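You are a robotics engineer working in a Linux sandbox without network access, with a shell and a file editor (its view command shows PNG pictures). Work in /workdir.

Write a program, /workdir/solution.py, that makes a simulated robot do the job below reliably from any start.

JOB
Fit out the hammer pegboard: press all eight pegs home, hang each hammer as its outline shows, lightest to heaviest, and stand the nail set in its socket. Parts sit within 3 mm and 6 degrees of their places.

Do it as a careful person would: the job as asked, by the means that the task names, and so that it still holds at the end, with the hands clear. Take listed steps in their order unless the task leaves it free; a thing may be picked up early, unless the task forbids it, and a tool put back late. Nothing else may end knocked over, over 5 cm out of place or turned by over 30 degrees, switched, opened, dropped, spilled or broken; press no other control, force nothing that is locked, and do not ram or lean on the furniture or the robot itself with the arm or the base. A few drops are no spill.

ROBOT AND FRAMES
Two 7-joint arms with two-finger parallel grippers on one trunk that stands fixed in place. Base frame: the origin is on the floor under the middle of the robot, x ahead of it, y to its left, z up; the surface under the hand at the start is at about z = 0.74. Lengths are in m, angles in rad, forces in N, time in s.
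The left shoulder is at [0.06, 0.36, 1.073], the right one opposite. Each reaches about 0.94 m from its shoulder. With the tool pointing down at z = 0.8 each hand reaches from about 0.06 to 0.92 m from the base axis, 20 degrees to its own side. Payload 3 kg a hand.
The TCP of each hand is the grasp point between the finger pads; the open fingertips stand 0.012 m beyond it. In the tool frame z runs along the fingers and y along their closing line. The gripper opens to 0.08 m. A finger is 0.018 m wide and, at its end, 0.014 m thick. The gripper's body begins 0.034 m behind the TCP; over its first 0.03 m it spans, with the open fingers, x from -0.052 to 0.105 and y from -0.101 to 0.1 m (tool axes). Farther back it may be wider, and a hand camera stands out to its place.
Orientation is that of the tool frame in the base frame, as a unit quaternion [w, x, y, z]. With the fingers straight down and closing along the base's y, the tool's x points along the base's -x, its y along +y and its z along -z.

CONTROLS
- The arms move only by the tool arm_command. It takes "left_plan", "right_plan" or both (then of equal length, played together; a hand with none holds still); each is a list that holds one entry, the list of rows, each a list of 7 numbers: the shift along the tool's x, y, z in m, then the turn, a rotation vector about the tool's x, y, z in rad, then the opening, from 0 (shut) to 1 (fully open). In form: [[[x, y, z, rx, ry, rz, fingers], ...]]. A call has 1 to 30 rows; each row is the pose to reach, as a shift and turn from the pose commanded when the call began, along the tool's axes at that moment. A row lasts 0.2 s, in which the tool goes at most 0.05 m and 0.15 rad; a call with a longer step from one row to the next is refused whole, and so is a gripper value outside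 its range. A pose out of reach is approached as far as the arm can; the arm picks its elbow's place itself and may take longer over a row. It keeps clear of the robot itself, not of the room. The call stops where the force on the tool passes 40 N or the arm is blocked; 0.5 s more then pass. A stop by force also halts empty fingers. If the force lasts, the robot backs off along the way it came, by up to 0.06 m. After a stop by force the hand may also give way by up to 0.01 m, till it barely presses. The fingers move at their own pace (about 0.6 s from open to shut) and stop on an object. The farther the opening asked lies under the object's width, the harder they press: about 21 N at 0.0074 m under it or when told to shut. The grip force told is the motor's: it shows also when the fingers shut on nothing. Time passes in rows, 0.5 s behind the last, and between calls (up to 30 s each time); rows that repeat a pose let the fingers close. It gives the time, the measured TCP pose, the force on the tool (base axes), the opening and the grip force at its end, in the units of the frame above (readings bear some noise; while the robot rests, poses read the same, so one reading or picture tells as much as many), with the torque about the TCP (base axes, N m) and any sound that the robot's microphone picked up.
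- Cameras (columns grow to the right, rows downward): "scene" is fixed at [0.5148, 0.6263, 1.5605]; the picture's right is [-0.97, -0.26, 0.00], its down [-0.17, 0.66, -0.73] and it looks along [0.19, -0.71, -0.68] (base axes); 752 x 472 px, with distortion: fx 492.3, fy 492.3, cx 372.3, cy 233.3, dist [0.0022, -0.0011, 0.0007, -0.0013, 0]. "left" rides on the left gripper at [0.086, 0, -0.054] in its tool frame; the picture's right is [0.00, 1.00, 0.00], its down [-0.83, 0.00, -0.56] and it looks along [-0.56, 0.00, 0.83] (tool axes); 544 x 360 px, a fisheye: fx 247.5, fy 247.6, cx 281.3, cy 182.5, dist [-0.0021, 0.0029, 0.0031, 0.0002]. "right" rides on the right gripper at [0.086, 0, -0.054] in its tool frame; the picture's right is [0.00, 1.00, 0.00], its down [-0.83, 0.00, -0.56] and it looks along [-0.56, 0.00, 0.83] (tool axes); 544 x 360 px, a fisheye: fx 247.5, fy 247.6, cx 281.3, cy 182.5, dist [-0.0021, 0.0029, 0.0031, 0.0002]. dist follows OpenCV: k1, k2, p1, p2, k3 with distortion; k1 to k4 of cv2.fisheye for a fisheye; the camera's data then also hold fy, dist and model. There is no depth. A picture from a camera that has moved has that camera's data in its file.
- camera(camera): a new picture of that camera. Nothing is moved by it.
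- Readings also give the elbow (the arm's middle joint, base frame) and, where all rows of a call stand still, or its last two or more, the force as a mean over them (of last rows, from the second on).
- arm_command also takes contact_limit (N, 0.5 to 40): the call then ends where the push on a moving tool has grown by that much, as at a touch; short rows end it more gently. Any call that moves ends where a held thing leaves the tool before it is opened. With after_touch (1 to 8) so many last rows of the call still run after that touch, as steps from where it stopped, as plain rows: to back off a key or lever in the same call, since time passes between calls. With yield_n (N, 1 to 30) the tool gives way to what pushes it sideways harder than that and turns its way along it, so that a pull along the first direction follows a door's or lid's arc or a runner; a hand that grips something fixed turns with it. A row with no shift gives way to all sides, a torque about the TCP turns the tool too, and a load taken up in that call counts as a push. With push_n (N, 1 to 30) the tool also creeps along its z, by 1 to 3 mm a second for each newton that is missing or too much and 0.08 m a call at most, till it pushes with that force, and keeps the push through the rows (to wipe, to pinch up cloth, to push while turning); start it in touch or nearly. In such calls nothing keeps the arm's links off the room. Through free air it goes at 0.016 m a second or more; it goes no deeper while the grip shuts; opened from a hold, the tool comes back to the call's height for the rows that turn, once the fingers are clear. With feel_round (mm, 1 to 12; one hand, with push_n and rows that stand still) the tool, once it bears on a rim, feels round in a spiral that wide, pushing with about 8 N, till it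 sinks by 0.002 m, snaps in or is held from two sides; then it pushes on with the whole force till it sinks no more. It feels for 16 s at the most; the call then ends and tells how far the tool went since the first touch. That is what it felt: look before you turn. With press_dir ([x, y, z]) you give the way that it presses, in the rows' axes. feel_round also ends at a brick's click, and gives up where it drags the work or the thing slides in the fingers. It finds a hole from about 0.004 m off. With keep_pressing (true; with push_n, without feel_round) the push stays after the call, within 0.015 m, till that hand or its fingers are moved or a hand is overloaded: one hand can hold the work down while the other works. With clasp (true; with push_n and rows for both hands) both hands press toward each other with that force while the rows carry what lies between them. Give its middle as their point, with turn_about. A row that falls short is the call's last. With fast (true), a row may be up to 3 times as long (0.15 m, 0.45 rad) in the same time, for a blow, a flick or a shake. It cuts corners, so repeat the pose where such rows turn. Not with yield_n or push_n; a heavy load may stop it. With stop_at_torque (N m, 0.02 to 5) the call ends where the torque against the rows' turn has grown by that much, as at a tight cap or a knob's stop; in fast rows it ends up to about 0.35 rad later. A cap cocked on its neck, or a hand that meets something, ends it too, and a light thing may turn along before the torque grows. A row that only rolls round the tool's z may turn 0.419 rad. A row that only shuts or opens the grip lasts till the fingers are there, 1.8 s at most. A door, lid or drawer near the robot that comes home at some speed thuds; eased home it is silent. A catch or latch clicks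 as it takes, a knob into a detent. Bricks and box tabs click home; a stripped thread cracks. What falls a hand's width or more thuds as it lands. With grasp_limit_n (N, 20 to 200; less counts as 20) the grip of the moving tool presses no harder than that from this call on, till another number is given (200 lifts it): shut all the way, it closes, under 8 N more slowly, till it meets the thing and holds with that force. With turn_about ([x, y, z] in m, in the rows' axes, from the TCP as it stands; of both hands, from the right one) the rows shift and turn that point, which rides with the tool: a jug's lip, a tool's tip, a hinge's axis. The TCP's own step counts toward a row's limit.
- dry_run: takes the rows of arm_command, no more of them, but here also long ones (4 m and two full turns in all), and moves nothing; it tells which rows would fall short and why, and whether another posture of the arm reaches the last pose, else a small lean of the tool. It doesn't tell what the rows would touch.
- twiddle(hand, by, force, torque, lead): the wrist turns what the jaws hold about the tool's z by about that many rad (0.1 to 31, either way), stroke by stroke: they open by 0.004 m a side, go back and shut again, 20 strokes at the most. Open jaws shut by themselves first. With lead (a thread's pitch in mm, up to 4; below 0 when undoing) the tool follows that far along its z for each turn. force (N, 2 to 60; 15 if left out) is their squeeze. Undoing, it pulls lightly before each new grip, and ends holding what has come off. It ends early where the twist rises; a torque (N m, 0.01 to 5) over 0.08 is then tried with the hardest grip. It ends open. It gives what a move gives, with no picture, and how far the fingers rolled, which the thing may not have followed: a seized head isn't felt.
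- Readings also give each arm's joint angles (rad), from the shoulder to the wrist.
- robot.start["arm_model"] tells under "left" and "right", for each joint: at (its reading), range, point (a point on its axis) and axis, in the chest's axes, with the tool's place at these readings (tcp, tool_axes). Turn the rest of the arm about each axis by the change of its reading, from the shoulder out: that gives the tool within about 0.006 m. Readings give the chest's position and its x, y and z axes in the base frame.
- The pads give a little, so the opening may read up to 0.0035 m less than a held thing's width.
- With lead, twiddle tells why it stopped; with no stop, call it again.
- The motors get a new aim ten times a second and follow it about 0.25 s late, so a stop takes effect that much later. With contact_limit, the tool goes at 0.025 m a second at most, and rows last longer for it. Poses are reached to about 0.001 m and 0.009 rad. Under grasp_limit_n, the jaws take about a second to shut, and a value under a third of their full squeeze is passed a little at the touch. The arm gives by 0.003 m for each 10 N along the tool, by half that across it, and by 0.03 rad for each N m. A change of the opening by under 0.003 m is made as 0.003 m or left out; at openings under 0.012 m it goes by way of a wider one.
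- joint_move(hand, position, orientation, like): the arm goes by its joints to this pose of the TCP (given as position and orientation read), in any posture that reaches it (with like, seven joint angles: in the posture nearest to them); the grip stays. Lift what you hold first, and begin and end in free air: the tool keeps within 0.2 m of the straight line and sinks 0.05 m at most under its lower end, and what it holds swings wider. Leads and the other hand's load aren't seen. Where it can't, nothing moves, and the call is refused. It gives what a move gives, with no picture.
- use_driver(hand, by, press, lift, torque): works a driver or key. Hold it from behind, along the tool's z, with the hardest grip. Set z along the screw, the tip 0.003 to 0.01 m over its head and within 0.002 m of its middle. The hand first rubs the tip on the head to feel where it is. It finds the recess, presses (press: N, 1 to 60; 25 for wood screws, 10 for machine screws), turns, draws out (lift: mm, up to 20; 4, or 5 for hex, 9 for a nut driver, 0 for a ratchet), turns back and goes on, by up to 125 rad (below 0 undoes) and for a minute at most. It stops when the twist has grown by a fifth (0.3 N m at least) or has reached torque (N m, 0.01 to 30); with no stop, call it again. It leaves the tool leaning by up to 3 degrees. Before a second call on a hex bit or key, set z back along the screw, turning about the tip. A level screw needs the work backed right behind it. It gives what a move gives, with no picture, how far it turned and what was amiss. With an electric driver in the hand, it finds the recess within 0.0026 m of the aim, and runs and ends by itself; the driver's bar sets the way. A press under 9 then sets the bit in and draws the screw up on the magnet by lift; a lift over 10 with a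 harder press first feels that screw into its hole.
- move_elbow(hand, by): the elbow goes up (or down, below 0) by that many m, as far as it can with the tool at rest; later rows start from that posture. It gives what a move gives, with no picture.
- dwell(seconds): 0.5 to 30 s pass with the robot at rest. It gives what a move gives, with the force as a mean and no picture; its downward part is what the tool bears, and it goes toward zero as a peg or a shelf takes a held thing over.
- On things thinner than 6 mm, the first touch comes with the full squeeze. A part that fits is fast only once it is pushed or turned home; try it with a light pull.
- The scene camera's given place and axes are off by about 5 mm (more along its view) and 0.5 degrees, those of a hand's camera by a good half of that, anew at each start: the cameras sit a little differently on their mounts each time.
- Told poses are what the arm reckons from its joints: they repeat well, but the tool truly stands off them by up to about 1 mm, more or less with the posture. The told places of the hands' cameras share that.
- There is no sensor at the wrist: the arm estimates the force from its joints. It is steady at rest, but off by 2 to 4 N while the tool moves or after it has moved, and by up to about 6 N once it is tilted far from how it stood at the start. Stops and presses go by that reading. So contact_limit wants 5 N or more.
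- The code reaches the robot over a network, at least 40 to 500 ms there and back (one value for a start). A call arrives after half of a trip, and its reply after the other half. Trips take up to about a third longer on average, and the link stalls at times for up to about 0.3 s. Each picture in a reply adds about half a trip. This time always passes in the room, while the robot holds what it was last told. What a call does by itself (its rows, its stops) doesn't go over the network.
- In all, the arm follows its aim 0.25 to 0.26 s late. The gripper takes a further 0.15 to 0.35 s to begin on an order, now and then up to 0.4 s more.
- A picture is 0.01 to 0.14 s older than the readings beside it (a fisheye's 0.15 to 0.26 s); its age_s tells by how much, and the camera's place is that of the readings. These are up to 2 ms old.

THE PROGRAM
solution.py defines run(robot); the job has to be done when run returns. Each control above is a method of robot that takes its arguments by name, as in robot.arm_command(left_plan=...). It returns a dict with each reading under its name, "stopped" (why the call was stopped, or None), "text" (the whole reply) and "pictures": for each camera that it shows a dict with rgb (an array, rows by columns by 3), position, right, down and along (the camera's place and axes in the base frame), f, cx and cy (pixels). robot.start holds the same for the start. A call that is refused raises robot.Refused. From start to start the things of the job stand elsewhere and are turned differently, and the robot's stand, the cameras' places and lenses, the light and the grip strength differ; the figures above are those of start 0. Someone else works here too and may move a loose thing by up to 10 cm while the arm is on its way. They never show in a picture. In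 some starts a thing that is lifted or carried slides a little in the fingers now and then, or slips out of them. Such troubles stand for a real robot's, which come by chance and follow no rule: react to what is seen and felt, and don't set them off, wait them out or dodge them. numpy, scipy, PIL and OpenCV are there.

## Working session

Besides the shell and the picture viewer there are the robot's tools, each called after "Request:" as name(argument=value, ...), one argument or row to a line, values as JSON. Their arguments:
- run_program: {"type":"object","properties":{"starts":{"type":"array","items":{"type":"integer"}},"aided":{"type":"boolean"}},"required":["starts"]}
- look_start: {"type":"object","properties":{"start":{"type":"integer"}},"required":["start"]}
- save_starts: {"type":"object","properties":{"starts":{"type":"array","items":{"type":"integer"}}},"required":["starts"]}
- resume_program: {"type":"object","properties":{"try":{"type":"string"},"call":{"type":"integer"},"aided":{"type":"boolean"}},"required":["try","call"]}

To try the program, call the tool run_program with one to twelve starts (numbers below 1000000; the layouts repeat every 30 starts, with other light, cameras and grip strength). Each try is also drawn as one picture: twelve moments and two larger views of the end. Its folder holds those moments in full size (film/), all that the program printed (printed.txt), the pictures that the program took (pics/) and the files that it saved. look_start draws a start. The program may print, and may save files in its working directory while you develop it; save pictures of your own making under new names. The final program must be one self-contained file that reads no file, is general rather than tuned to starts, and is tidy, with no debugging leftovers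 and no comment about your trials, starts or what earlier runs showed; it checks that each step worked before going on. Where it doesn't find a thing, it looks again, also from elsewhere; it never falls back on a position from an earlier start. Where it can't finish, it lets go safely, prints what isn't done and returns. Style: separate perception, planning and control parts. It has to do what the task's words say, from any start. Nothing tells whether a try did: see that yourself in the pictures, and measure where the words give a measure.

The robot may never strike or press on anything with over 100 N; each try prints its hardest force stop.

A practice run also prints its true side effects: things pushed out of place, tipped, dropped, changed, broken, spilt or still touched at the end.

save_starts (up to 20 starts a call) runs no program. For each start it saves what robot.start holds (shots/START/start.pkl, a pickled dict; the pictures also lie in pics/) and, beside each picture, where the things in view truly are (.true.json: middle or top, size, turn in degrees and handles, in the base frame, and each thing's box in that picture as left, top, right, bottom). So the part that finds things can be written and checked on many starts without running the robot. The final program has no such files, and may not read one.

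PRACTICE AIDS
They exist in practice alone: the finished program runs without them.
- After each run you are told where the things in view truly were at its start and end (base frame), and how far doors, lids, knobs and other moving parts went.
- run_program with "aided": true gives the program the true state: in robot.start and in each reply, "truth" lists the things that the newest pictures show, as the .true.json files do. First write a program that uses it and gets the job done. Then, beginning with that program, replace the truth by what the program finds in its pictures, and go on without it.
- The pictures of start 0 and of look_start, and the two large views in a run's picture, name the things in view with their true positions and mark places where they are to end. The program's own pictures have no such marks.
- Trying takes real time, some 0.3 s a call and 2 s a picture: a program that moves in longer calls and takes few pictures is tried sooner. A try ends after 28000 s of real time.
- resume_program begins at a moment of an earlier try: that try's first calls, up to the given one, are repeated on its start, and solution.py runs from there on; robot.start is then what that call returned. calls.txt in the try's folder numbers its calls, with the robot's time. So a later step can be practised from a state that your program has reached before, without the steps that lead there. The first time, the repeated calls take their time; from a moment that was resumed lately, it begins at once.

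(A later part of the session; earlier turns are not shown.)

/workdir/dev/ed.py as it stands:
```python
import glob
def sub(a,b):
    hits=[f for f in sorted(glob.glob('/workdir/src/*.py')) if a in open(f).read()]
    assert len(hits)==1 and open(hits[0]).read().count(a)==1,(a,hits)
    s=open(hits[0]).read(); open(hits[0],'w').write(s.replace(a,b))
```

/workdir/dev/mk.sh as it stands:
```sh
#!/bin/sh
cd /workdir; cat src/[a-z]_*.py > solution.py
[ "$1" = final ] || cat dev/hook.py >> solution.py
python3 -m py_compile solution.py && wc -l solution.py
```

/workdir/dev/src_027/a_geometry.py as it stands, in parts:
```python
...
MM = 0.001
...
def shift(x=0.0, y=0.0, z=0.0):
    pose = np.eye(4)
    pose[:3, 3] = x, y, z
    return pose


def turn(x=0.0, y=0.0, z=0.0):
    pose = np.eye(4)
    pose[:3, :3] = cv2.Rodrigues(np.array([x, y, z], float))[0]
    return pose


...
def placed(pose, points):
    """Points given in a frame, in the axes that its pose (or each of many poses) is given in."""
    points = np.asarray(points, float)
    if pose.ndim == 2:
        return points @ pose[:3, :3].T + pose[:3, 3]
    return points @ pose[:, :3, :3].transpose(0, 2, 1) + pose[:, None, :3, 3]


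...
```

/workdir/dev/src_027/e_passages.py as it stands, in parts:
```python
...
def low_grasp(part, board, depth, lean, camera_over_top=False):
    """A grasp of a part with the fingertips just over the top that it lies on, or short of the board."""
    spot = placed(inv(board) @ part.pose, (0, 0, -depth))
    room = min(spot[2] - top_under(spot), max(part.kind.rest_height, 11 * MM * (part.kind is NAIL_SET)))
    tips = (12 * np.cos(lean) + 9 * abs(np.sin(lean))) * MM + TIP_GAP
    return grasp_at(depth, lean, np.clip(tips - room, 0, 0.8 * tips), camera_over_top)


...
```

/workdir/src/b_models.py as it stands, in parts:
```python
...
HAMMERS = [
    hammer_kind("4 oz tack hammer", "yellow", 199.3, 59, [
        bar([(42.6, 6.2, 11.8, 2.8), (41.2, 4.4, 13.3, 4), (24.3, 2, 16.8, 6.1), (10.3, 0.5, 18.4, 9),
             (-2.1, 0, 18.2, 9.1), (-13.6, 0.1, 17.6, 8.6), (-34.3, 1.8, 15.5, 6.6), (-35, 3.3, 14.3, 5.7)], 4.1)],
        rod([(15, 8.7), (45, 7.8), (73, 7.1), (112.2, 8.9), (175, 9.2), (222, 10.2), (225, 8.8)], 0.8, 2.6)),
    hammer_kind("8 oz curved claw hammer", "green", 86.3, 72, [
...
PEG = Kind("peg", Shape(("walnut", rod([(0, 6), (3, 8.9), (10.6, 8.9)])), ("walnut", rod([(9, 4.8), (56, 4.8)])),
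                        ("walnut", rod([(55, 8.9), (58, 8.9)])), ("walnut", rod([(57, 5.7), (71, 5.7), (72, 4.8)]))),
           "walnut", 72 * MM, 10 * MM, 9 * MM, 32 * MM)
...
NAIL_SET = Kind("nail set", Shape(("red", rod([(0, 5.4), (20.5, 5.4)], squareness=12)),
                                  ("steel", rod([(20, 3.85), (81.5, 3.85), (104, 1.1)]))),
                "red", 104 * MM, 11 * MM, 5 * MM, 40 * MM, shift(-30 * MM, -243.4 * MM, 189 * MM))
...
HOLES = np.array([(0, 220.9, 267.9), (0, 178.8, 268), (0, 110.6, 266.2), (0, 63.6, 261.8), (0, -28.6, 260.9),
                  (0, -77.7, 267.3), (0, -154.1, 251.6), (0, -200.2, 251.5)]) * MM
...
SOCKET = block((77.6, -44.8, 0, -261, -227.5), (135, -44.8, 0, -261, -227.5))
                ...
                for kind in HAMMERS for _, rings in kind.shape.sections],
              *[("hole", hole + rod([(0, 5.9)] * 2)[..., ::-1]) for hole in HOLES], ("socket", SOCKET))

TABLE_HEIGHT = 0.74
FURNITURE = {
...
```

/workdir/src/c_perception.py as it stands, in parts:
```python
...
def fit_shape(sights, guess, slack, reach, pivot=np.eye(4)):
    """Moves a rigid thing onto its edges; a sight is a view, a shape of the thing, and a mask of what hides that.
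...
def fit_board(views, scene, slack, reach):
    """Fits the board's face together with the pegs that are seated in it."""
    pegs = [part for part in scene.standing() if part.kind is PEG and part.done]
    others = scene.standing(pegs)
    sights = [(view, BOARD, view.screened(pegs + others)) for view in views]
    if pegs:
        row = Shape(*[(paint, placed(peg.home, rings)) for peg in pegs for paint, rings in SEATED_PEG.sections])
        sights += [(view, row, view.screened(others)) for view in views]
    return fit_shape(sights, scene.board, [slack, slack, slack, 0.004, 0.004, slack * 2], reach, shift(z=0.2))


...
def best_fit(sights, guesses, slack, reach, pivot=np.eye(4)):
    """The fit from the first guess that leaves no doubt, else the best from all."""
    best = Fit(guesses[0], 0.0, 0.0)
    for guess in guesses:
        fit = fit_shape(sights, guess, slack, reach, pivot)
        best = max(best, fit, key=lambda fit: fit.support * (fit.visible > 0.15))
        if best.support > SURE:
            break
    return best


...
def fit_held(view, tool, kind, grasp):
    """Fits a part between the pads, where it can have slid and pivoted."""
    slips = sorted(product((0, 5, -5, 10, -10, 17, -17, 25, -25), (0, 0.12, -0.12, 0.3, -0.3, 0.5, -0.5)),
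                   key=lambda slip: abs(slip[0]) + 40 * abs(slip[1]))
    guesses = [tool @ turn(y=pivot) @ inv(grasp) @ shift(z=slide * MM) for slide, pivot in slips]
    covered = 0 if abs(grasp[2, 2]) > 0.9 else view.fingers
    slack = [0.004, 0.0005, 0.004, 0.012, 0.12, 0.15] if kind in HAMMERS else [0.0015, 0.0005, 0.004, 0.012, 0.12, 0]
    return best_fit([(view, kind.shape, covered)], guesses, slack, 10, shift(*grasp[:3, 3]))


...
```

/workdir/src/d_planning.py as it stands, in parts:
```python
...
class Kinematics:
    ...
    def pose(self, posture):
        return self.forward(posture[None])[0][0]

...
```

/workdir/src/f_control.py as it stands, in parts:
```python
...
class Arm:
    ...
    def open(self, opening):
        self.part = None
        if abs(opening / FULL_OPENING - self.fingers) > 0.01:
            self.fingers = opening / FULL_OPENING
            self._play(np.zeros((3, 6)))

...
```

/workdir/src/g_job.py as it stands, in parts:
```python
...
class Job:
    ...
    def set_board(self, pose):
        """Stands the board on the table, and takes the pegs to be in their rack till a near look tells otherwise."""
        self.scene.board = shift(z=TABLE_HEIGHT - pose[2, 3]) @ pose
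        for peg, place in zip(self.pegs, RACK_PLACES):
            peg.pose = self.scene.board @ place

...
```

```bash
cd /workdir && export OMP_NUM_THREADS=1 && cat > /tmp/e3.py <<'EOF'
exec(open('/workdir/dev/ed.py').read())
sub('''    slack = [0.004, 0.0005, 0.004, 0.012, 0.12, 0.15] if kind in HAMMERS else [0.0015, 0.0005, 0.004, 0.012, 0.12, 0]
''','''    slack = [0.0015 if kind is PEG else 0.004, 0.0005, 0.004, 0.012, 0.12, 0.15 * (kind in HAMMERS)]
''')
sub('''    """The fit from the first guess that leaves no doubt, else the best from all."""
''','''    """The fit from the first guess that leaves no doubt, else the best; a later guess has to do clearly better."""
''')
sub('''        best = max(best, fit, key=lambda fit: fit.support * (fit.visible > 0.15))
''','''        if fit.visible > 0.15 and fit.support > best.support + 0.04:
            best = fit
''')
sub('''        """Stands the board on the table, and takes the pegs to be in their rack till a near look tells otherwise."""
        self.scene.board = shift(z=TABLE_HEIGHT - pose[2, 3]) @ pose
''','''        """Stands the board level on the table, and takes the pegs to be in their rack till a near look says not."""
        x, y, _ = placed(pose, OUTLINES_MIDDLE)
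        self.scene.board = shift(x, y, TABLE_HEIGHT) @ turn(z=np.arctan2(pose[1, 0], pose[0, 0]))
''')
sub('''slack * 2], reach, shift(z=0.2))''','''slack * 2], reach, shift(*OUTLINES_MIDDLE))''')
sub('''for hole in HOLES], ("socket", SOCKET))
''','''for hole in HOLES], ("socket", SOCKET))
OUTLINES_MIDDLE = (0, 0, 0.2)
''')
sub('''max(part.kind.rest_height, 11 * MM * (part.kind is NAIL_SET)))''','''max(part.kind.rest_height, 13 * MM * (part.kind is NAIL_SET)))''')
EOF
python3 /tmp/e3.py; awk 'length>120{print FILENAME": "FNR}' src/*.py; cat dev/q3.py; dev/mk.sh
```

```text
src/c_perception.py: 237
exec(open('/workdir/dev/T.py').read())
def true_scene(s):
    T=truth(s); b=T['board']; parts=[Part(PEG,b@p) for p in RACK_PLACES]
    for key,k in KINDS.items():
        t=[T[n][0] for n in T if key in n][0]; parts.append(Part(k,laid_down(b,k,true_pose(k,t))))
    return Scene(b,parts)
def sim(s):
    S=start(s); K={h:Kinematics(S['arm_model'][h],S['chest position']) for h in('left','right')}
    Q={h:np.array(S[h+'_joint angles']) for h in K}
    PK={h:K[h].solve((shift(0.35,0.5*(1 if h=='left' else -1),1.2)@turn(y=np.pi))[None],Q[h][None],30,0.6)[0][0] for h in K}
    sc=true_scene(s); o=f'{s}:'; t0=time.time(); Q=dict(PK)
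    def planners():
        P={}
        for h in K:
            r=Room(sc); g='left' if h=='right' else 'right'; r.add_arm(K[g],PK[g]); P[h]=Planner(K[h],Q[h],r)
        return P
    def go(h,p,load=None):
        g='left' if h=='right' else 'right'
        bad=''
        if norm(Q[g]-PK[g])>0.01:
            if planners()[g].route(PK[g],hand_points(0.04)) is None: bad+='!park'
            Q[g]=PK[g]
        pts=hand_points(p.opening)
        if load: pts=np.vstack([pts,placed(inv(p.grasp),load.kind.skin)])
        r=planners()[h].route(p.posture,pts)
        if r is None: bad+='!route'; pickle.dump((s,h,Q[h],p.posture,pts,sc.board,[(x.kind.badge,x.pose,x.done) for x in sc.parts]),open(f'/tmp/route{s}_{int(time.time())%1000}.pkl','wb')); print(h,Q[h].round(2),p.posture.round(2))
        q=p.posture[None]
        for T in p.poses: q=K[h].solve(T[None],q,6)[0]
        Q[h]=q[0]; return bad
    def finish(h,pick,home):
        part=pick.part; bad=go(h,pick); part.pose=None
        p=planners()[h].best(homing_passages(part,home,pick.grasp,sc.board))
        if not p: return 'NOHOME'
        bad+=go(h,p,part); part.pose=sc.board@home; part.home=home; part.done=True
        return f'{h[0]}{pick.cost:.1f}/{p.cost:.1f}{bad}'+('' if part.kind is PEG else f' g{planners()[h].gap(p)*1000:.1f}')
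    for home in PEG_HOMES[::-1 if sc.board[1,3]>0 else 1]:
        pl=plan_fetch(planners(),[p for p in sc.parts if p.kind is PEG and p.home is None],home,sc.board)
        o+=' '+(finish(*pl,home) if pl else 'NONE')
    for part in sc.parts[8:]:
        home=part.kind.home; o+=f' | {part.kind.badge}'
        pl=plan_fetch(planners(),[part],home,sc.board)
        if not pl:
            r=plan_relay(planners(),part,sc)
            for _ in range(2):
                if r or pl: break
                d=best_choice(planners(),sliding_passages(part,sc.board,Room(sc)))
                if not d: break
                bad=go(*d); new=d[1].poses[-1]@inv(d[1].grasp); o+=f' DRAG {d[0][0]}{distance(new,part.pose)*1000:.0f}{bad}'; part.pose=new
                pl=plan_fetch(planners(),[part],home,sc.board); r=not pl and plan_relay(planners(),part,sc)
            if not r and not pl: o+=' NORELAY'; continue
        if not pl:
            h,pick,rest=r; rest=rest[0][0]; bad=go(h,pick); part.pose=None
            p=planners()[h].best([laying_passage(part,rest,pick.grasp,sc.board)]); bad+=go(h,p,part); part.pose=rest
            o+=f' relay {h[0]}{pick.cost:.1f}{bad} {((inv(sc.board)@rest)[:2,3]*1000).round()}'
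            pl=plan_fetch(planners(),[part],home,sc.board)
        o+=' '+(finish(*pl,home) if pl else 'NONE')
    return o+f' {time.time()-t0:.0f}s'
if __name__=='__main__':
    from multiprocessing import Pool
    with Pool(2) as P:
        for o in P.imap(sim,[int(a) for a in sys.argv[1:]]): print(o,flush=True)
1971 solution.py
```

```bash
cd /workdir && export OMP_NUM_THREADS=1 && cat > /tmp/e4.py <<'EOF'
exec(open('/workdir/dev/ed.py').read())
sub('''    return fit_shape(sights, scene.board, [slack, slack, slack, 0.004, 0.004, slack * 2], reach, shift(*OUTLINES_MIDDLE))''','''    return fit_shape(sights, scene.board, [slack] * 3 + [0.004, 0.004, slack * 2], reach, shift(*OUTLINES_MIDDLE))''')
EOF
python3 /tmp/e4.py; dev/mk.sh; timeout 570 python3 dev/q3.py 0 1 2 3 4 5 6 7 8 9 10 11 12 13 | sed 's/^\([0-9]*:\)[^|]*|/\1/' | cut -c1-260
```

```text
1971 solution.py
0: yellow l2.1/0.8 g4.2 | green DRAG r70 r0.8/1.0 g3.3 | black relay l0.5 [-100.    0.] r0.8/1.1 g2.9 | white DRAG l70 r0.8/1.0 g3.4 | red r1.1/1.2 g6.0 64s
1: yellow l1.4/0.8 g4.2 | green relay r1.4 [-100.    0.] r0.5/0.9 g3.3 | black relay l0.5 [-100.    0.] r0.8/1.1 g2.9 | white r0.8/1.0 g3.4 | red r1.1/1.2 g6.0 43s
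2: yellow l1.4/0.8 g4.2 | green DRAG r70 r0.7/1.0 g3.3 | black l0.7/1.1 g2.9 | white r1.2/1.0 g3.4 | red r1.1/0.9 g6.0 37s
3: yellow l0.8/0.8 g4.2 | green relay r1.0 [-100.    0.] r0.5/0.9 g3.3 | black l0.8/1.1 g2.9 | white r0.8/1.0 g3.4 | red r1.1/0.9 g6.0 38s
4: yellow l0.9/0.8 g4.2 | green relay r0.9 [-100.    0.] l0.8/1.0 g3.3 | black l0.9/1.1 g2.9 | white DRAG l70 relay l0.5 [-100.    0.] r0.8/0.9 g3.4 | red r1.1/0.8 g6.0 54s
5: yellow relay r0.6 [-100.    0.] l0.8/0.8 g4.2 | green DRAG r70 r0.7/1.0 g3.3 | black l0.7/1.1 g2.9 | white r1.6/1.0 g3.2 | red r1.1/0.9 g6.0 52s
6: yellow l1.6/0.8 g4.2 | green r0.8/1.0 g3.3 | black l0.7/1.1 g2.9 | white r1.5/1.0 g3.4 | red r1.1/0.9 g6.0 36s
7: yellow l1.0/0.8 g4.2 | green r0.9/1.2 g3.0 | black l0.7/1.1 g2.9 | white r0.9/1.0 g3.4 | red r1.1/0.9 g6.0 37s
8: yellow l1.1/0.8 g4.2 | green r0.9/1.0 g3.3 | black l0.8/1.1 g2.9 | white r0.8/1.0 g3.4 | red r1.1/0.9 g6.0 37s
9: yellow relay r0.6 [-100.    0.] l0.8/0.8 g4.2 | green r0.8/1.0 g3.3 | black l0.7/1.1 g2.9 | white r1.1/1.0 g3.4 | red r1.1/0.9 g6.0 33s
10: yellow relay r0.6 [-100.    0.] l0.8/0.8 g4.2 | green relay r0.9 [-100.    0.] r0.5/0.9 g3.3 | black l0.8/1.1 g2.9 | white r0.9/1.0 g3.4 | red r1.1/0.9 g6.0 38s
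11: yellow r0.7/0.8 g4.2 | green r0.8/1.1 g3.0 | black relay l0.5 [-100.    0.] r0.8/1.1 g2.9 | white r1.3/1.1 g3.2 | red r1.1/1.4 g6.0 35s
12: yellow relay r0.6 [-110.    0.] l0.7/0.8 g4.2 | green r0.9/0.9 g3.3 | black relay l0.5 [-100.    0.] r0.8/1.1 g2.9 | white r0.8/1.0 g3.4 | red r1.1/1.2 g6.0 45s
13: yellow l0.9/0.8 g4.2 | green r0.8/1.1 g3.0 | black l0.8/1.1 g2.9 | white r0.9/1.0 g3.4 | red r1.1/0.9 g6.0 29s
```

Request:
run_program(
  starts=[52002,53023,54044,55065,56086,57107,58128,59149,60170,61191,62212,63233],
)

```text
start 52002: the program ran to its end; ended at 827 s after 427 calls; force stops 0; side effects: none; picture: runs/030_start52002/film.png
truly, at the start (base frame, m): yellow tack hammer middle [0.705, -0.185, 0.748], turned -95.0 degrees; green curved claw hammer middle [0.691, -0.331, 0.751], turned -101.0 degrees; black straight claw hammer middle [0.672, 0.223, 0.752], turned -83.0 degrees; white cross peen hammer middle [0.698, 0.059, 0.753], turned -101.0 degrees; nail set middle [0.684, -0.434, 0.756], turned -90.0 degrees; hammer peg middle [0.622, -0.041, 0.782], turned -90.0 degrees; hammer peg middle [0.622, -0.089, 0.782], turned -90.0 degrees; hammer peg middle [0.664, -0.041, 0.782], turned -90.0 degrees; hammer peg middle [0.664, -0.089, 0.782], turned -90.0 degrees; hammer peg middle [0.706, -0.041, 0.782], turned -90.0 degrees; hammer peg middle [0.706, -0.089, 0.782], turned -90.0 degrees; hammer peg middle [0.748, -0.041, 0.782], turned -90.0 degrees; hammer peg middle [0.748, -0.089, 0.782], turned -90.0 degrees
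truly, at the end (base frame, m): yellow tack hammer middle [0.856, 0.139, 0.917], turned -91.0 degrees; green curved claw hammer middle [0.853, 0.02, 0.905], turned -91.0 degrees; black straight claw hammer middle [0.853, -0.121, 0.901], turned -90.0 degrees; white cross peen hammer middle [0.85, -0.243, 0.909], turned -90.0 degrees; nail set middle [0.839, -0.309, 0.877], turned -90.0 degrees; hammer peg middle [0.848, 0.156, 1.008], turned 90.0 degrees; hammer peg middle [0.848, 0.114, 1.008], turned -50.0 degrees; hammer peg middle [0.848, 0.045, 1.006], turned 88.0 degrees; hammer peg middle [0.848, -0.001, 1.001], turned 90.0 degrees; hammer peg middle [0.848, -0.093, 1.001], turned 87.0 degrees; hammer peg middle [0.848, -0.142, 1.007], turned 91.0 degrees; hammer peg middle [0.848, -0.265, 0.991], turned -88.0 degrees; hammer peg middle [0.848, -0.219, 0.991], turned -90.0 degrees
#427 Done: the pegs, the hammers and the nail set are home. 
#427 calls 427 t 827.1 cpu 91.99344079

start 53023: the program ran to its end; ended at 1338 s after 471 calls; force stops 0; side effects: none; picture: runs/030_start53023/film.png
truly, at the start (base frame, m): yellow tack hammer middle [0.652, -0.156, 0.748], turned -96.0 degrees; green curved claw hammer middle [0.695, -0.276, 0.751], turned -92.0 degrees; black straight claw hammer middle [0.718, 0.285, 0.752], turned -87.0 degrees; white cross peen hammer middle [0.684, 0.109, 0.753], turned -73.0 degrees; nail set middle [0.684, -0.384, 0.756], turned -90.0 degrees; hammer peg middle [0.622, 0.009, 0.782], turned -90.0 degrees; hammer peg middle [0.622, -0.039, 0.782], turned -90.0 degrees; hammer peg middle [0.664, 0.009, 0.782], turned -90.0 degrees; hammer peg middle [0.664, -0.039, 0.782], turned -90.0 degrees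; hammer peg middle [0.706, 0.009, 0.782], turned -90.0 degrees; hammer peg middle [0.706, -0.039, 0.782], turned -90.0 degrees; hammer peg middle [0.748, 0.009, 0.782], turned -90.0 degrees; hammer peg middle [0.748, -0.039, 0.782], turned -90.0 degrees
truly, at the end (base frame, m): yellow tack hammer middle [0.856, 0.188, 0.917], turned -90.0 degrees; green curved claw hammer middle [0.853, 0.071, 0.905], turned -91.0 degrees; black straight claw hammer middle [0.854, -0.071, 0.901], turned -89.0 degrees; white cross peen hammer middle [0.85, -0.194, 0.909], turned -90.0 degrees; nail set middle [0.703, -0.381, 0.76], turned 77.0 degrees; hammer peg middle [0.848, 0.164, 1.008], turned 90.0 degrees; hammer peg middle [0.848, 0.206, 1.008], turned -90.0 degrees; hammer peg middle [0.848, 0.095, 1.006], turned 90.0 degrees; hammer peg middle [0.848, 0.049, 1.001], turned 89.0 degrees; hammer peg middle [0.848, -0.044, 1.0], turned 90.0 degrees; hammer peg middle [0.848, -0.093, 1.007], turned 14.0 degrees; hammer peg middle [0.848, -0.215, 0.991], turned -88.0 degrees; hammer peg middle [0.848, -0.169, 0.991], turned -90.0 degrees
#367 nail set: it slipped out of the fingers 
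#382 nail set: things lie otherwise than they did 
#388 nail set: no grasp takes it home 
#391 nail set: no grasp takes it home 
#427 nail set: no grasp takes it home (x9)
#471 Not done: nail set. 
#471 calls 471 t 1337.8 cpu 508.791432713

start 54044: the program ran to its end; ended at 849 s after 411 calls; force stops 0; side effects: none; picture: runs/030_start54044/film.png
truly, at the start (base frame, m): yellow tack hammer middle [0.74, -0.148, 0.748], turned -90.0 degrees; green curved claw hammer middle [0.696, -0.299, 0.751], turned -84.0 degrees; black straight claw hammer middle [0.671, 0.246, 0.752], turned -91.0 degrees; white cross peen hammer middle [0.687, 0.097, 0.753], turned -99.0 degrees; nail set middle [0.684, -0.384, 0.756], turned -90.0 degrees; hammer peg middle [0.622, 0.009, 0.782], turned -90.0 degrees; hammer peg middle [0.622, -0.039, 0.782], turned -90.0 degrees; hammer peg middle [0.664, 0.009, 0.782], turned -90.0 degrees; hammer peg middle [0.664, -0.039, 0.782], turned -90.0 degrees; hammer peg middle [0.706, 0.009, 0.782], turned -90.0 degrees; hammer peg middle [0.706, -0.039, 0.782], turned -90.0 degrees; hammer peg middle [0.748, 0.009, 0.782], turned -90.0 degrees; hammer peg middle [0.748, -0.039, 0.782], turned -90.0 degrees
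truly, at the end (base frame, m): yellow tack hammer middle [0.855, 0.189, 0.917], turned -90.0 degrees; green curved claw hammer middle [0.853, 0.07, 0.905], turned -91.0 degrees; black straight claw hammer middle [0.853, -0.071, 0.901], turned -90.0 degrees; white cross peen hammer middle [0.85, -0.194, 0.909], turned -90.0 degrees; nail set middle [0.839, -0.259, 0.877], turned -89.0 degrees; hammer peg middle [0.848, 0.164, 1.008], turned 90.0 degrees; hammer peg middle [0.848, 0.206, 1.008], turned -90.0 degrees; hammer peg middle [0.848, 0.095, 1.005], turned 90.0 degrees; hammer peg middle [0.848, 0.048, 1.001], turned 89.0 degrees; hammer peg middle [0.848, -0.044, 1.001], turned 90.0 degrees; hammer peg middle [0.848, -0.093, 1.007], turned 7.0 degrees; hammer peg middle [0.848, -0.215, 0.991], turned -88.0 degrees; hammer peg middle [0.848, -0.169, 0.991], turned -90.0 degrees
#411 Done: the pegs, the hammers and the nail set are home. 
#411 calls 411 t 849.1 cpu 83.375912627

start 55065: the program ran to its end; ended at 870 s after 441 calls; force stops 0; side effects: none; picture: runs/030_start55065/film.png
truly, at the start (base frame, m): yellow tack hammer middle [0.722, -0.228, 0.748], turned -95.0 degrees; green curved claw hammer middle [0.734, -0.378, 0.751], turned -83.0 degrees; black straight claw hammer middle [0.733, 0.171, 0.752], turned -91.0 degrees; white cross peen hammer middle [0.728, 0.008, 0.753], turned -72.0 degrees; nail set middle [0.734, -0.484, 0.756], turned -90.0 degrees; hammer peg middle [0.672, -0.091, 0.782], turned -90.0 degrees; hammer peg middle [0.672, -0.139, 0.782], turned -90.0 degrees; hammer peg middle [0.714, -0.091, 0.782], turned -90.0 degrees; hammer peg middle [0.714, -0.139, 0.782], turned -90.0 degrees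; hammer peg middle [0.756, -0.091, 0.782], turned -90.0 degrees; hammer peg middle [0.756, -0.139, 0.782], turned -90.0 degrees; hammer peg middle [0.798, -0.091, 0.782], turned -90.0 degrees; hammer peg middle [0.798, -0.139, 0.782], turned -90.0 degrees
truly, at the end (base frame, m): yellow tack hammer middle [0.906, 0.089, 0.917], turned -90.0 degrees; green curved claw hammer middle [0.903, -0.03, 0.905], turned -90.0 degrees; black straight claw hammer middle [0.903, -0.169, 0.901], turned -90.0 degrees; white cross peen hammer middle [0.901, -0.294, 0.909], turned -89.0 degrees; nail set middle [0.889, -0.36, 0.877], turned -91.0 degrees; hammer peg middle [0.898, 0.106, 1.008], turned 89.0 degrees; hammer peg middle [0.898, 0.064, 1.008], turned 72.0 degrees; hammer peg middle [0.898, -0.005, 1.005], turned 86.0 degrees; hammer peg middle [0.898, -0.051, 1.001], turned 163.0 degrees; hammer peg middle [0.898, -0.192, 1.007], turned 90.0 degrees; hammer peg middle [0.898, -0.143, 1.001], turned 90.0 degrees; hammer peg middle [0.898, -0.315, 0.991], turned -88.0 degrees; hammer peg middle [0.898, -0.269, 0.991], turned -90.0 degrees
#178 peg 7 from the left: things lie otherwise than they did 
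#441 Done: the pegs, the hammers and the nail set are home. 
#441 calls 441 t 869.5 cpu 98.905351989

start 56086: the program ran to its end; ended at 942 s after 436 calls; force stops 0; side effects: none; picture: runs/030_start56086/film.png
truly, at the start (base frame, m): yellow tack hammer middle [0.758, -0.036, 0.748], turned -87.0 degrees; green curved claw hammer middle [0.753, -0.182, 0.751], turned -82.0 degrees; black straight claw hammer middle [0.744, 0.344, 0.752], turned -90.0 degrees; white cross peen hammer middle [0.731, 0.2, 0.753], turned -85.0 degrees; nail set middle [0.734, -0.284, 0.756], turned -90.0 degrees; hammer peg middle [0.672, 0.109, 0.782], turned -90.0 degrees; hammer peg middle [0.672, 0.061, 0.782], turned -90.0 degrees; hammer peg middle [0.714, 0.109, 0.782], turned -90.0 degrees; hammer peg middle [0.714, 0.061, 0.782], turned -90.0 degrees; hammer peg middle [0.756, 0.109, 0.782], turned -90.0 degrees; hammer peg middle [0.756, 0.061, 0.782], turned -90.0 degrees; hammer peg middle [0.798, 0.109, 0.782], turned -90.0 degrees; hammer peg middle [0.798, 0.061, 0.782], turned -90.0 degrees
truly, at the end (base frame, m): yellow tack hammer middle [0.906, 0.288, 0.917], turned -90.0 degrees; green curved claw hammer middle [0.903, 0.171, 0.904], turned -91.0 degrees; black straight claw hammer middle [0.903, 0.029, 0.901], turned -90.0 degrees; white cross peen hammer middle [0.9, -0.094, 0.909], turned -89.0 degrees; nail set middle [0.889, -0.16, 0.877], turned -90.0 degrees; hammer peg middle [0.898, -0.069, 0.991], turned -171.0 degrees; hammer peg middle [0.898, -0.115, 0.991], turned 91.0 degrees; hammer peg middle [0.898, 0.056, 1.001], turned -16.0 degrees; hammer peg middle [0.898, 0.008, 1.007], turned 91.0 degrees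; hammer peg middle [0.898, 0.148, 1.001], turned 90.0 degrees; hammer peg middle [0.898, 0.195, 1.005], turned -90.0 degrees; hammer peg middle [0.898, 0.264, 1.008], turned 90.0 degrees; hammer peg middle [0.898, 0.306, 1.008], turned -134.0 degrees
#436 Done: the pegs, the hammers and the nail set are home. 
#436 calls 436 t 941.5 cpu 92.350606994

start 57107: the program ran to its end; ended at 1286 s after 581 calls; force stops 0; side effects: none; picture: runs/030_start57107/film.png
truly, at the start (base frame, m): yellow tack hammer middle [0.717, -0.15, 0.748], turned -90.0 degrees; green curved claw hammer middle [0.745, -0.279, 0.751], turned -100.0 degrees; black straight claw hammer middle [0.736, 0.26, 0.752], turned -90.0 degrees; white cross peen hammer middle [0.746, 0.123, 0.753], turned -82.0 degrees; nail set middle [0.734, -0.384, 0.756], turned -90.0 degrees; hammer peg middle [0.672, 0.009, 0.782], turned -90.0 degrees; hammer peg middle [0.672, -0.039, 0.782], turned -90.0 degrees; hammer peg middle [0.714, 0.009, 0.782], turned -90.0 degrees; hammer peg middle [0.714, -0.039, 0.782], turned -90.0 degrees; hammer peg middle [0.756, 0.009, 0.782], turned -90.0 degrees; hammer peg middle [0.756, -0.039, 0.782], turned -90.0 degrees; hammer peg middle [0.798, 0.009, 0.782], turned -90.0 degrees; hammer peg middle [0.798, -0.039, 0.782], turned -90.0 degrees
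truly, at the end (base frame, m): yellow tack hammer middle [0.906, 0.189, 0.917], turned -90.0 degrees; green curved claw hammer middle [0.903, 0.071, 0.905], turned -90.0 degrees; black straight claw hammer middle [0.904, -0.071, 0.901], turned -90.0 degrees; white cross peen hammer middle [0.901, -0.194, 0.909], turned -89.0 degrees; nail set middle [0.874, -0.222, 0.745], turned -117.0 degrees; hammer peg middle [0.898, 0.164, 1.008], turned 89.0 degrees; hammer peg middle [0.898, 0.206, 1.008], turned -90.0 degrees; hammer peg middle [0.898, 0.095, 1.006], turned 90.0 degrees; hammer peg middle [0.898, 0.048, 1.001], turned 90.0 degrees; hammer peg middle [0.898, -0.092, 1.007], turned 91.0 degrees; hammer peg middle [0.898, -0.044, 1.001], turned 90.0 degrees; hammer peg middle [0.898, -0.215, 0.991], turned 5.0 degrees; hammer peg middle [0.898, -0.169, 0.991], turned -85.0 degrees
#446 nail set: it slipped out of the fingers 
#462 nail set: no grasp takes it home 
#467 nail set: no grasp takes it home 
#500 nail set: no grasp takes it home (x9)
#581 Not done: nail set. 
#581 calls 581 t 1286.3 cpu 332.522028498

start 58128: the program ran to its end; ended at 819 s after 429 calls; force stops 0; side effects: none; picture: runs/030_start58128/film.png
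truly, at the start (base frame, m): yellow tack hammer middle [0.716, -0.043, 0.748], turned -90.0 degrees; green curved claw hammer middle [0.76, -0.173, 0.751], turned -91.0 degrees; black straight claw hammer middle [0.732, 0.399, 0.752], turned -90.0 degrees; white cross peen hammer middle [0.711, 0.197, 0.753], turned -98.0 degrees; nail set middle [0.734, -0.284, 0.756], turned -90.0 degrees; hammer peg middle [0.672, 0.109, 0.782], turned -90.0 degrees; hammer peg middle [0.672, 0.061, 0.782], turned -90.0 degrees; hammer peg middle [0.714, 0.109, 0.782], turned -90.0 degrees; hammer peg middle [0.714, 0.061, 0.782], turned -90.0 degrees; hammer peg middle [0.756, 0.109, 0.782], turned -90.0 degrees; hammer peg middle [0.756, 0.061, 0.782], turned -90.0 degrees; hammer peg middle [0.798, 0.109, 0.782], turned -90.0 degrees; hammer peg middle [0.798, 0.061, 0.782], turned -90.0 degrees
truly, at the end (base frame, m): yellow tack hammer middle [0.906, 0.288, 0.917], turned -90.0 degrees; green curved claw hammer middle [0.903, 0.171, 0.904], turned -90.0 degrees; black straight claw hammer middle [0.903, 0.029, 0.901], turned -90.0 degrees; white cross peen hammer middle [0.901, -0.094, 0.909], turned -89.0 degrees; nail set middle [0.889, -0.16, 0.877], turned -89.0 degrees; hammer peg middle [0.898, -0.069, 0.991], turned 93.0 degrees; hammer peg middle [0.898, -0.115, 0.991], turned 91.0 degrees; hammer peg middle [0.898, 0.056, 1.001], turned 49.0 degrees; hammer peg middle [0.898, 0.008, 1.007], turned 92.0 degrees; hammer peg middle [0.898, 0.148, 1.001], turned 90.0 degrees; hammer peg middle [0.898, 0.195, 1.006], turned -90.0 degrees; hammer peg middle [0.898, 0.264, 1.008], turned 91.0 degrees; hammer peg middle [0.898, 0.306, 1.008], turned -90.0 degrees
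#429 Done: the pegs, the hammers and the nail set are home. 
#429 calls 429 t 818.9 cpu 84.578507656

start 59149: the program ran to its end; ended at 848 s after 425 calls; force stops 0; side effects: none; picture: runs/030_start59149/film.png
truly, at the start (base frame, m): yellow tack hammer middle [0.724, -0.146, 0.748], turned -94.0 degrees; green curved claw hammer middle [0.719, -0.273, 0.751], turned -90.0 degrees; black straight claw hammer middle [0.68, 0.266, 0.752], turned -89.0 degrees; white cross peen hammer middle [0.69, 0.124, 0.753], turned -97.0 degrees; nail set middle [0.684, -0.384, 0.756], turned -90.0 degrees; hammer peg middle [0.622, 0.009, 0.782], turned -90.0 degrees; hammer peg middle [0.622, -0.039, 0.782], turned -90.0 degrees; hammer peg middle [0.664, 0.009, 0.782], turned -90.0 degrees; hammer peg middle [0.664, -0.039, 0.782], turned -90.0 degrees; hammer peg middle [0.706, 0.009, 0.782], turned -90.0 degrees; hammer peg middle [0.706, -0.039, 0.782], turned -90.0 degrees; hammer peg middle [0.748, 0.009, 0.782], turned -90.0 degrees; hammer peg middle [0.748, -0.039, 0.782], turned -90.0 degrees
truly, at the end (base frame, m): yellow tack hammer middle [0.857, 0.188, 0.917], turned -90.0 degrees; green curved claw hammer middle [0.854, 0.071, 0.905], turned -90.0 degrees; black straight claw hammer middle [0.853, -0.071, 0.901], turned -90.0 degrees; white cross peen hammer middle [0.851, -0.195, 0.909], turned -89.0 degrees; nail set middle [0.84, -0.258, 0.877], turned -89.0 degrees; hammer peg middle [0.848, 0.164, 1.008], turned 90.0 degrees; hammer peg middle [0.848, 0.206, 1.008], turned -90.0 degrees; hammer peg middle [0.848, 0.095, 1.006], turned 90.0 degrees; hammer peg middle [0.848, 0.049, 1.001], turned 89.0 degrees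; hammer peg middle [0.848, -0.044, 1.0], turned 89.0 degrees; hammer peg middle [0.848, -0.093, 1.007], turned 44.0 degrees; hammer peg middle [0.848, -0.215, 0.991], turned -88.0 degrees; hammer peg middle [0.848, -0.169, 0.991], turned -90.0 degrees
#425 Done: the pegs, the hammers and the nail set are home. 
#425 calls 425 t 848.2 cpu 97.885535804

start 60170: the program ran to its end; ended at 1001 s after 451 calls; force stops 0; side effects: none; picture: runs/030_start60170/film.png
truly, at the start (base frame, m): yellow tack hammer middle [0.704, -0.161, 0.748], turned -94.0 degrees; green curved claw hammer middle [0.761, -0.296, 0.751], turned -98.0 degrees; black straight claw hammer middle [0.743, 0.29, 0.752], turned -83.0 degrees; white cross peen hammer middle [0.712, 0.125, 0.753], turned -80.0 degrees; nail set middle [0.734, -0.384, 0.756], turned -90.0 degrees; hammer peg middle [0.672, 0.009, 0.782], turned -90.0 degrees; hammer peg middle [0.672, -0.039, 0.782], turned -90.0 degrees; hammer peg middle [0.714, 0.009, 0.782], turned -90.0 degrees; hammer peg middle [0.714, -0.039, 0.782], turned -90.0 degrees; hammer peg middle [0.756, 0.009, 0.782], turned -90.0 degrees; hammer peg middle [0.756, -0.039, 0.782], turned -90.0 degrees; hammer peg middle [0.798, 0.009, 0.782], turned -90.0 degrees; hammer peg middle [0.798, -0.039, 0.782], turned -90.0 degrees
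truly, at the end (base frame, m): yellow tack hammer middle [0.906, 0.187, 0.917], turned -89.0 degrees; green curved claw hammer middle [0.903, 0.072, 0.905], turned -91.0 degrees; black straight claw hammer middle [0.903, -0.071, 0.901], turned -90.0 degrees; white cross peen hammer middle [0.902, -0.194, 0.909], turned -89.0 degrees; nail set middle [0.891, -0.258, 0.877], turned -90.0 degrees; hammer peg middle [0.898, 0.164, 1.008], turned 90.0 degrees; hammer peg middle [0.898, 0.206, 1.008], turned -90.0 degrees; hammer peg middle [0.898, 0.095, 1.006], turned 90.0 degrees; hammer peg middle [0.898, 0.049, 1.001], turned 65.0 degrees; hammer peg middle [0.898, -0.092, 1.007], turned 91.0 degrees; hammer peg middle [0.898, -0.044, 1.001], turned 90.0 degrees; hammer peg middle [0.898, -0.215, 0.991], turned 20.0 degrees; hammer peg middle [0.898, -0.169, 0.991], turned -85.0 degrees
#413 nail set: things lie otherwise than they did 
#451 Done: the pegs, the hammers and the nail set are home. 
#451 calls 451 t 1000.5 cpu 91.768648487

start 61191: the program ran to its end; ended at 877 s after 408 calls; force stops 0; side effects: none; picture: runs/030_start61191/film.png
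truly, at the start (base frame, m): yellow tack hammer middle [0.667, -0.151, 0.748], turned -106.0 degrees; green curved claw hammer middle [0.661, -0.308, 0.751], turned -88.0 degrees; black straight claw hammer middle [0.702, 0.281, 0.752], turned -90.0 degrees; white cross peen hammer middle [0.723, 0.122, 0.753], turned -84.0 degrees; nail set middle [0.684, -0.384, 0.756], turned -90.0 degrees; hammer peg middle [0.622, 0.009, 0.782], turned -90.0 degrees; hammer peg middle [0.622, -0.039, 0.782], turned -90.0 degrees; hammer peg middle [0.664, 0.009, 0.782], turned -90.0 degrees; hammer peg middle [0.664, -0.039, 0.782], turned -90.0 degrees; hammer peg middle [0.706, 0.009, 0.782], turned -90.0 degrees; hammer peg middle [0.706, -0.039, 0.782], turned -90.0 degrees; hammer peg middle [0.748, 0.009, 0.782], turned -90.0 degrees; hammer peg middle [0.748, -0.039, 0.782], turned -90.0 degrees
truly, at the end (base frame, m): yellow tack hammer middle [0.856, 0.188, 0.917], turned -90.0 degrees; green curved claw hammer middle [0.853, 0.071, 0.905], turned -90.0 degrees; black straight claw hammer middle [0.853, -0.072, 0.9], turned -90.0 degrees; white cross peen hammer middle [0.85, -0.195, 0.909], turned -89.0 degrees; nail set middle [0.839, -0.259, 0.877], turned -90.0 degrees; hammer peg middle [0.848, 0.164, 1.008], turned 89.0 degrees; hammer peg middle [0.848, 0.206, 1.007], turned -90.0 degrees; hammer peg middle [0.848, 0.095, 1.006], turned 90.0 degrees; hammer peg middle [0.848, 0.048, 1.001], turned 90.0 degrees; hammer peg middle [0.848, -0.044, 1.0], turned 89.0 degrees; hammer peg middle [0.848, -0.093, 1.007], turned 29.0 degrees; hammer peg middle [0.848, -0.215, 0.991], turned -88.0 degrees; hammer peg middle [0.848, -0.169, 0.991], turned -90.0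 degrees
#408 Done: the pegs, the hammers and the nail set are home. 
#408 calls 408 t 876.6 cpu 81.864135792

start 62212: the program ran to its end; ended at 823 s after 430 calls; force stops 0; side effects: none; picture: runs/030_start62212/film.png
truly, at the start (base frame, m): yellow tack hammer middle [0.717, -0.146, 0.748], turned -86.0 degrees; green curved claw hammer middle [0.668, -0.311, 0.751], turned -89.0 degrees; black straight claw hammer middle [0.711, 0.302, 0.752], turned -89.0 degrees; white cross peen hammer middle [0.734, 0.134, 0.753], turned -83.0 degrees; nail set middle [0.684, -0.384, 0.756], turned -90.0 degrees; hammer peg middle [0.622, 0.009, 0.782], turned -90.0 degrees; hammer peg middle [0.622, -0.039, 0.782], turned -90.0 degrees; hammer peg middle [0.664, 0.009, 0.782], turned -90.0 degrees; hammer peg middle [0.664, -0.039, 0.782], turned -90.0 degrees; hammer peg middle [0.706, 0.009, 0.782], turned -90.0 degrees; hammer peg middle [0.706, -0.039, 0.782], turned -90.0 degrees; hammer peg middle [0.748, 0.009, 0.782], turned -90.0 degrees; hammer peg middle [0.748, -0.039, 0.782], turned -90.0 degrees
truly, at the end (base frame, m): yellow tack hammer middle [0.856, 0.189, 0.917], turned -90.0 degrees; green curved claw hammer middle [0.854, 0.071, 0.905], turned -90.0 degrees; black straight claw hammer middle [0.853, -0.071, 0.901], turned -89.0 degrees; white cross peen hammer middle [0.851, -0.194, 0.909], turned -90.0 degrees; nail set middle [0.84, -0.258, 0.877], turned -90.0 degrees; hammer peg middle [0.848, 0.164, 1.008], turned 90.0 degrees; hammer peg middle [0.848, 0.206, 1.008], turned -90.0 degrees; hammer peg middle [0.848, 0.095, 1.006], turned 90.0 degrees; hammer peg middle [0.848, 0.049, 1.001], turned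 89.0 degrees; hammer peg middle [0.848, -0.044, 1.001], turned 89.0 degrees; hammer peg middle [0.848, -0.093, 1.007], turned 10.0 degrees; hammer peg middle [0.848, -0.215, 0.991], turned -88.0 degrees; hammer peg middle [0.848, -0.169, 0.991], turned -90.0 degrees
#430 Done: the pegs, the hammers and the nail set are home. 
#430 calls 430 t 823.4 cpu 81.974880056

start 63233: the program ran to its end; ended at 803 s after 427 calls; force stops 0; side effects: none; picture: runs/030_start63233/film.png
truly, at the start (base frame, m): yellow tack hammer middle [0.664, -0.042, 0.748], turned -90.0 degrees; green curved claw hammer middle [0.685, -0.175, 0.751], turned -90.0 degrees; black straight claw hammer middle [0.713, 0.384, 0.752], turned -80.0 degrees; white cross peen hammer middle [0.728, 0.228, 0.753], turned -95.0 degrees; nail set middle [0.684, -0.284, 0.756], turned -90.0 degrees; hammer peg middle [0.622, 0.109, 0.782], turned -90.0 degrees; hammer peg middle [0.622, 0.061, 0.782], turned -90.0 degrees; hammer peg middle [0.664, 0.109, 0.782], turned -90.0 degrees; hammer peg middle [0.664, 0.061, 0.782], turned -90.0 degrees; hammer peg middle [0.706, 0.109, 0.782], turned -90.0 degrees; hammer peg middle [0.706, 0.061, 0.782], turned -90.0 degrees; hammer peg middle [0.748, 0.109, 0.782], turned -90.0 degrees; hammer peg middle [0.748, 0.061, 0.782], turned -90.0 degrees
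truly, at the end (base frame, m): yellow tack hammer middle [0.856, 0.288, 0.917], turned -90.0 degrees; green curved claw hammer middle [0.855, 0.173, 0.904], turned -91.0 degrees; black straight claw hammer middle [0.852, 0.029, 0.901], turned -89.0 degrees; white cross peen hammer middle [0.851, -0.095, 0.909], turned -90.0 degrees; nail set middle [0.839, -0.159, 0.877], turned -89.0 degrees; hammer peg middle [0.848, -0.069, 0.991], turned 92.0 degrees; hammer peg middle [0.848, -0.115, 0.991], turned 91.0 degrees; hammer peg middle [0.848, 0.056, 1.001], turned -171.0 degrees; hammer peg middle [0.848, 0.008, 1.007], turned 90.0 degrees; hammer peg middle [0.848, 0.149, 1.001], turned 90.0 degrees; hammer peg middle [0.848, 0.195, 1.006], turned -134.0 degrees; hammer peg middle [0.848, 0.306, 1.008], turned -91.0 degrees; hammer peg middle [0.848, 0.264, 1.008], turned 90.0 degrees
#172 peg 2 from the left: things lie otherwise than they did 
#307 8 oz curved claw hammer: it doesn't sit right 
#427 Done: the pegs, the hammers and the nail set are home. 
#427 calls 427 t 803.0 cpu 86.221797467
```

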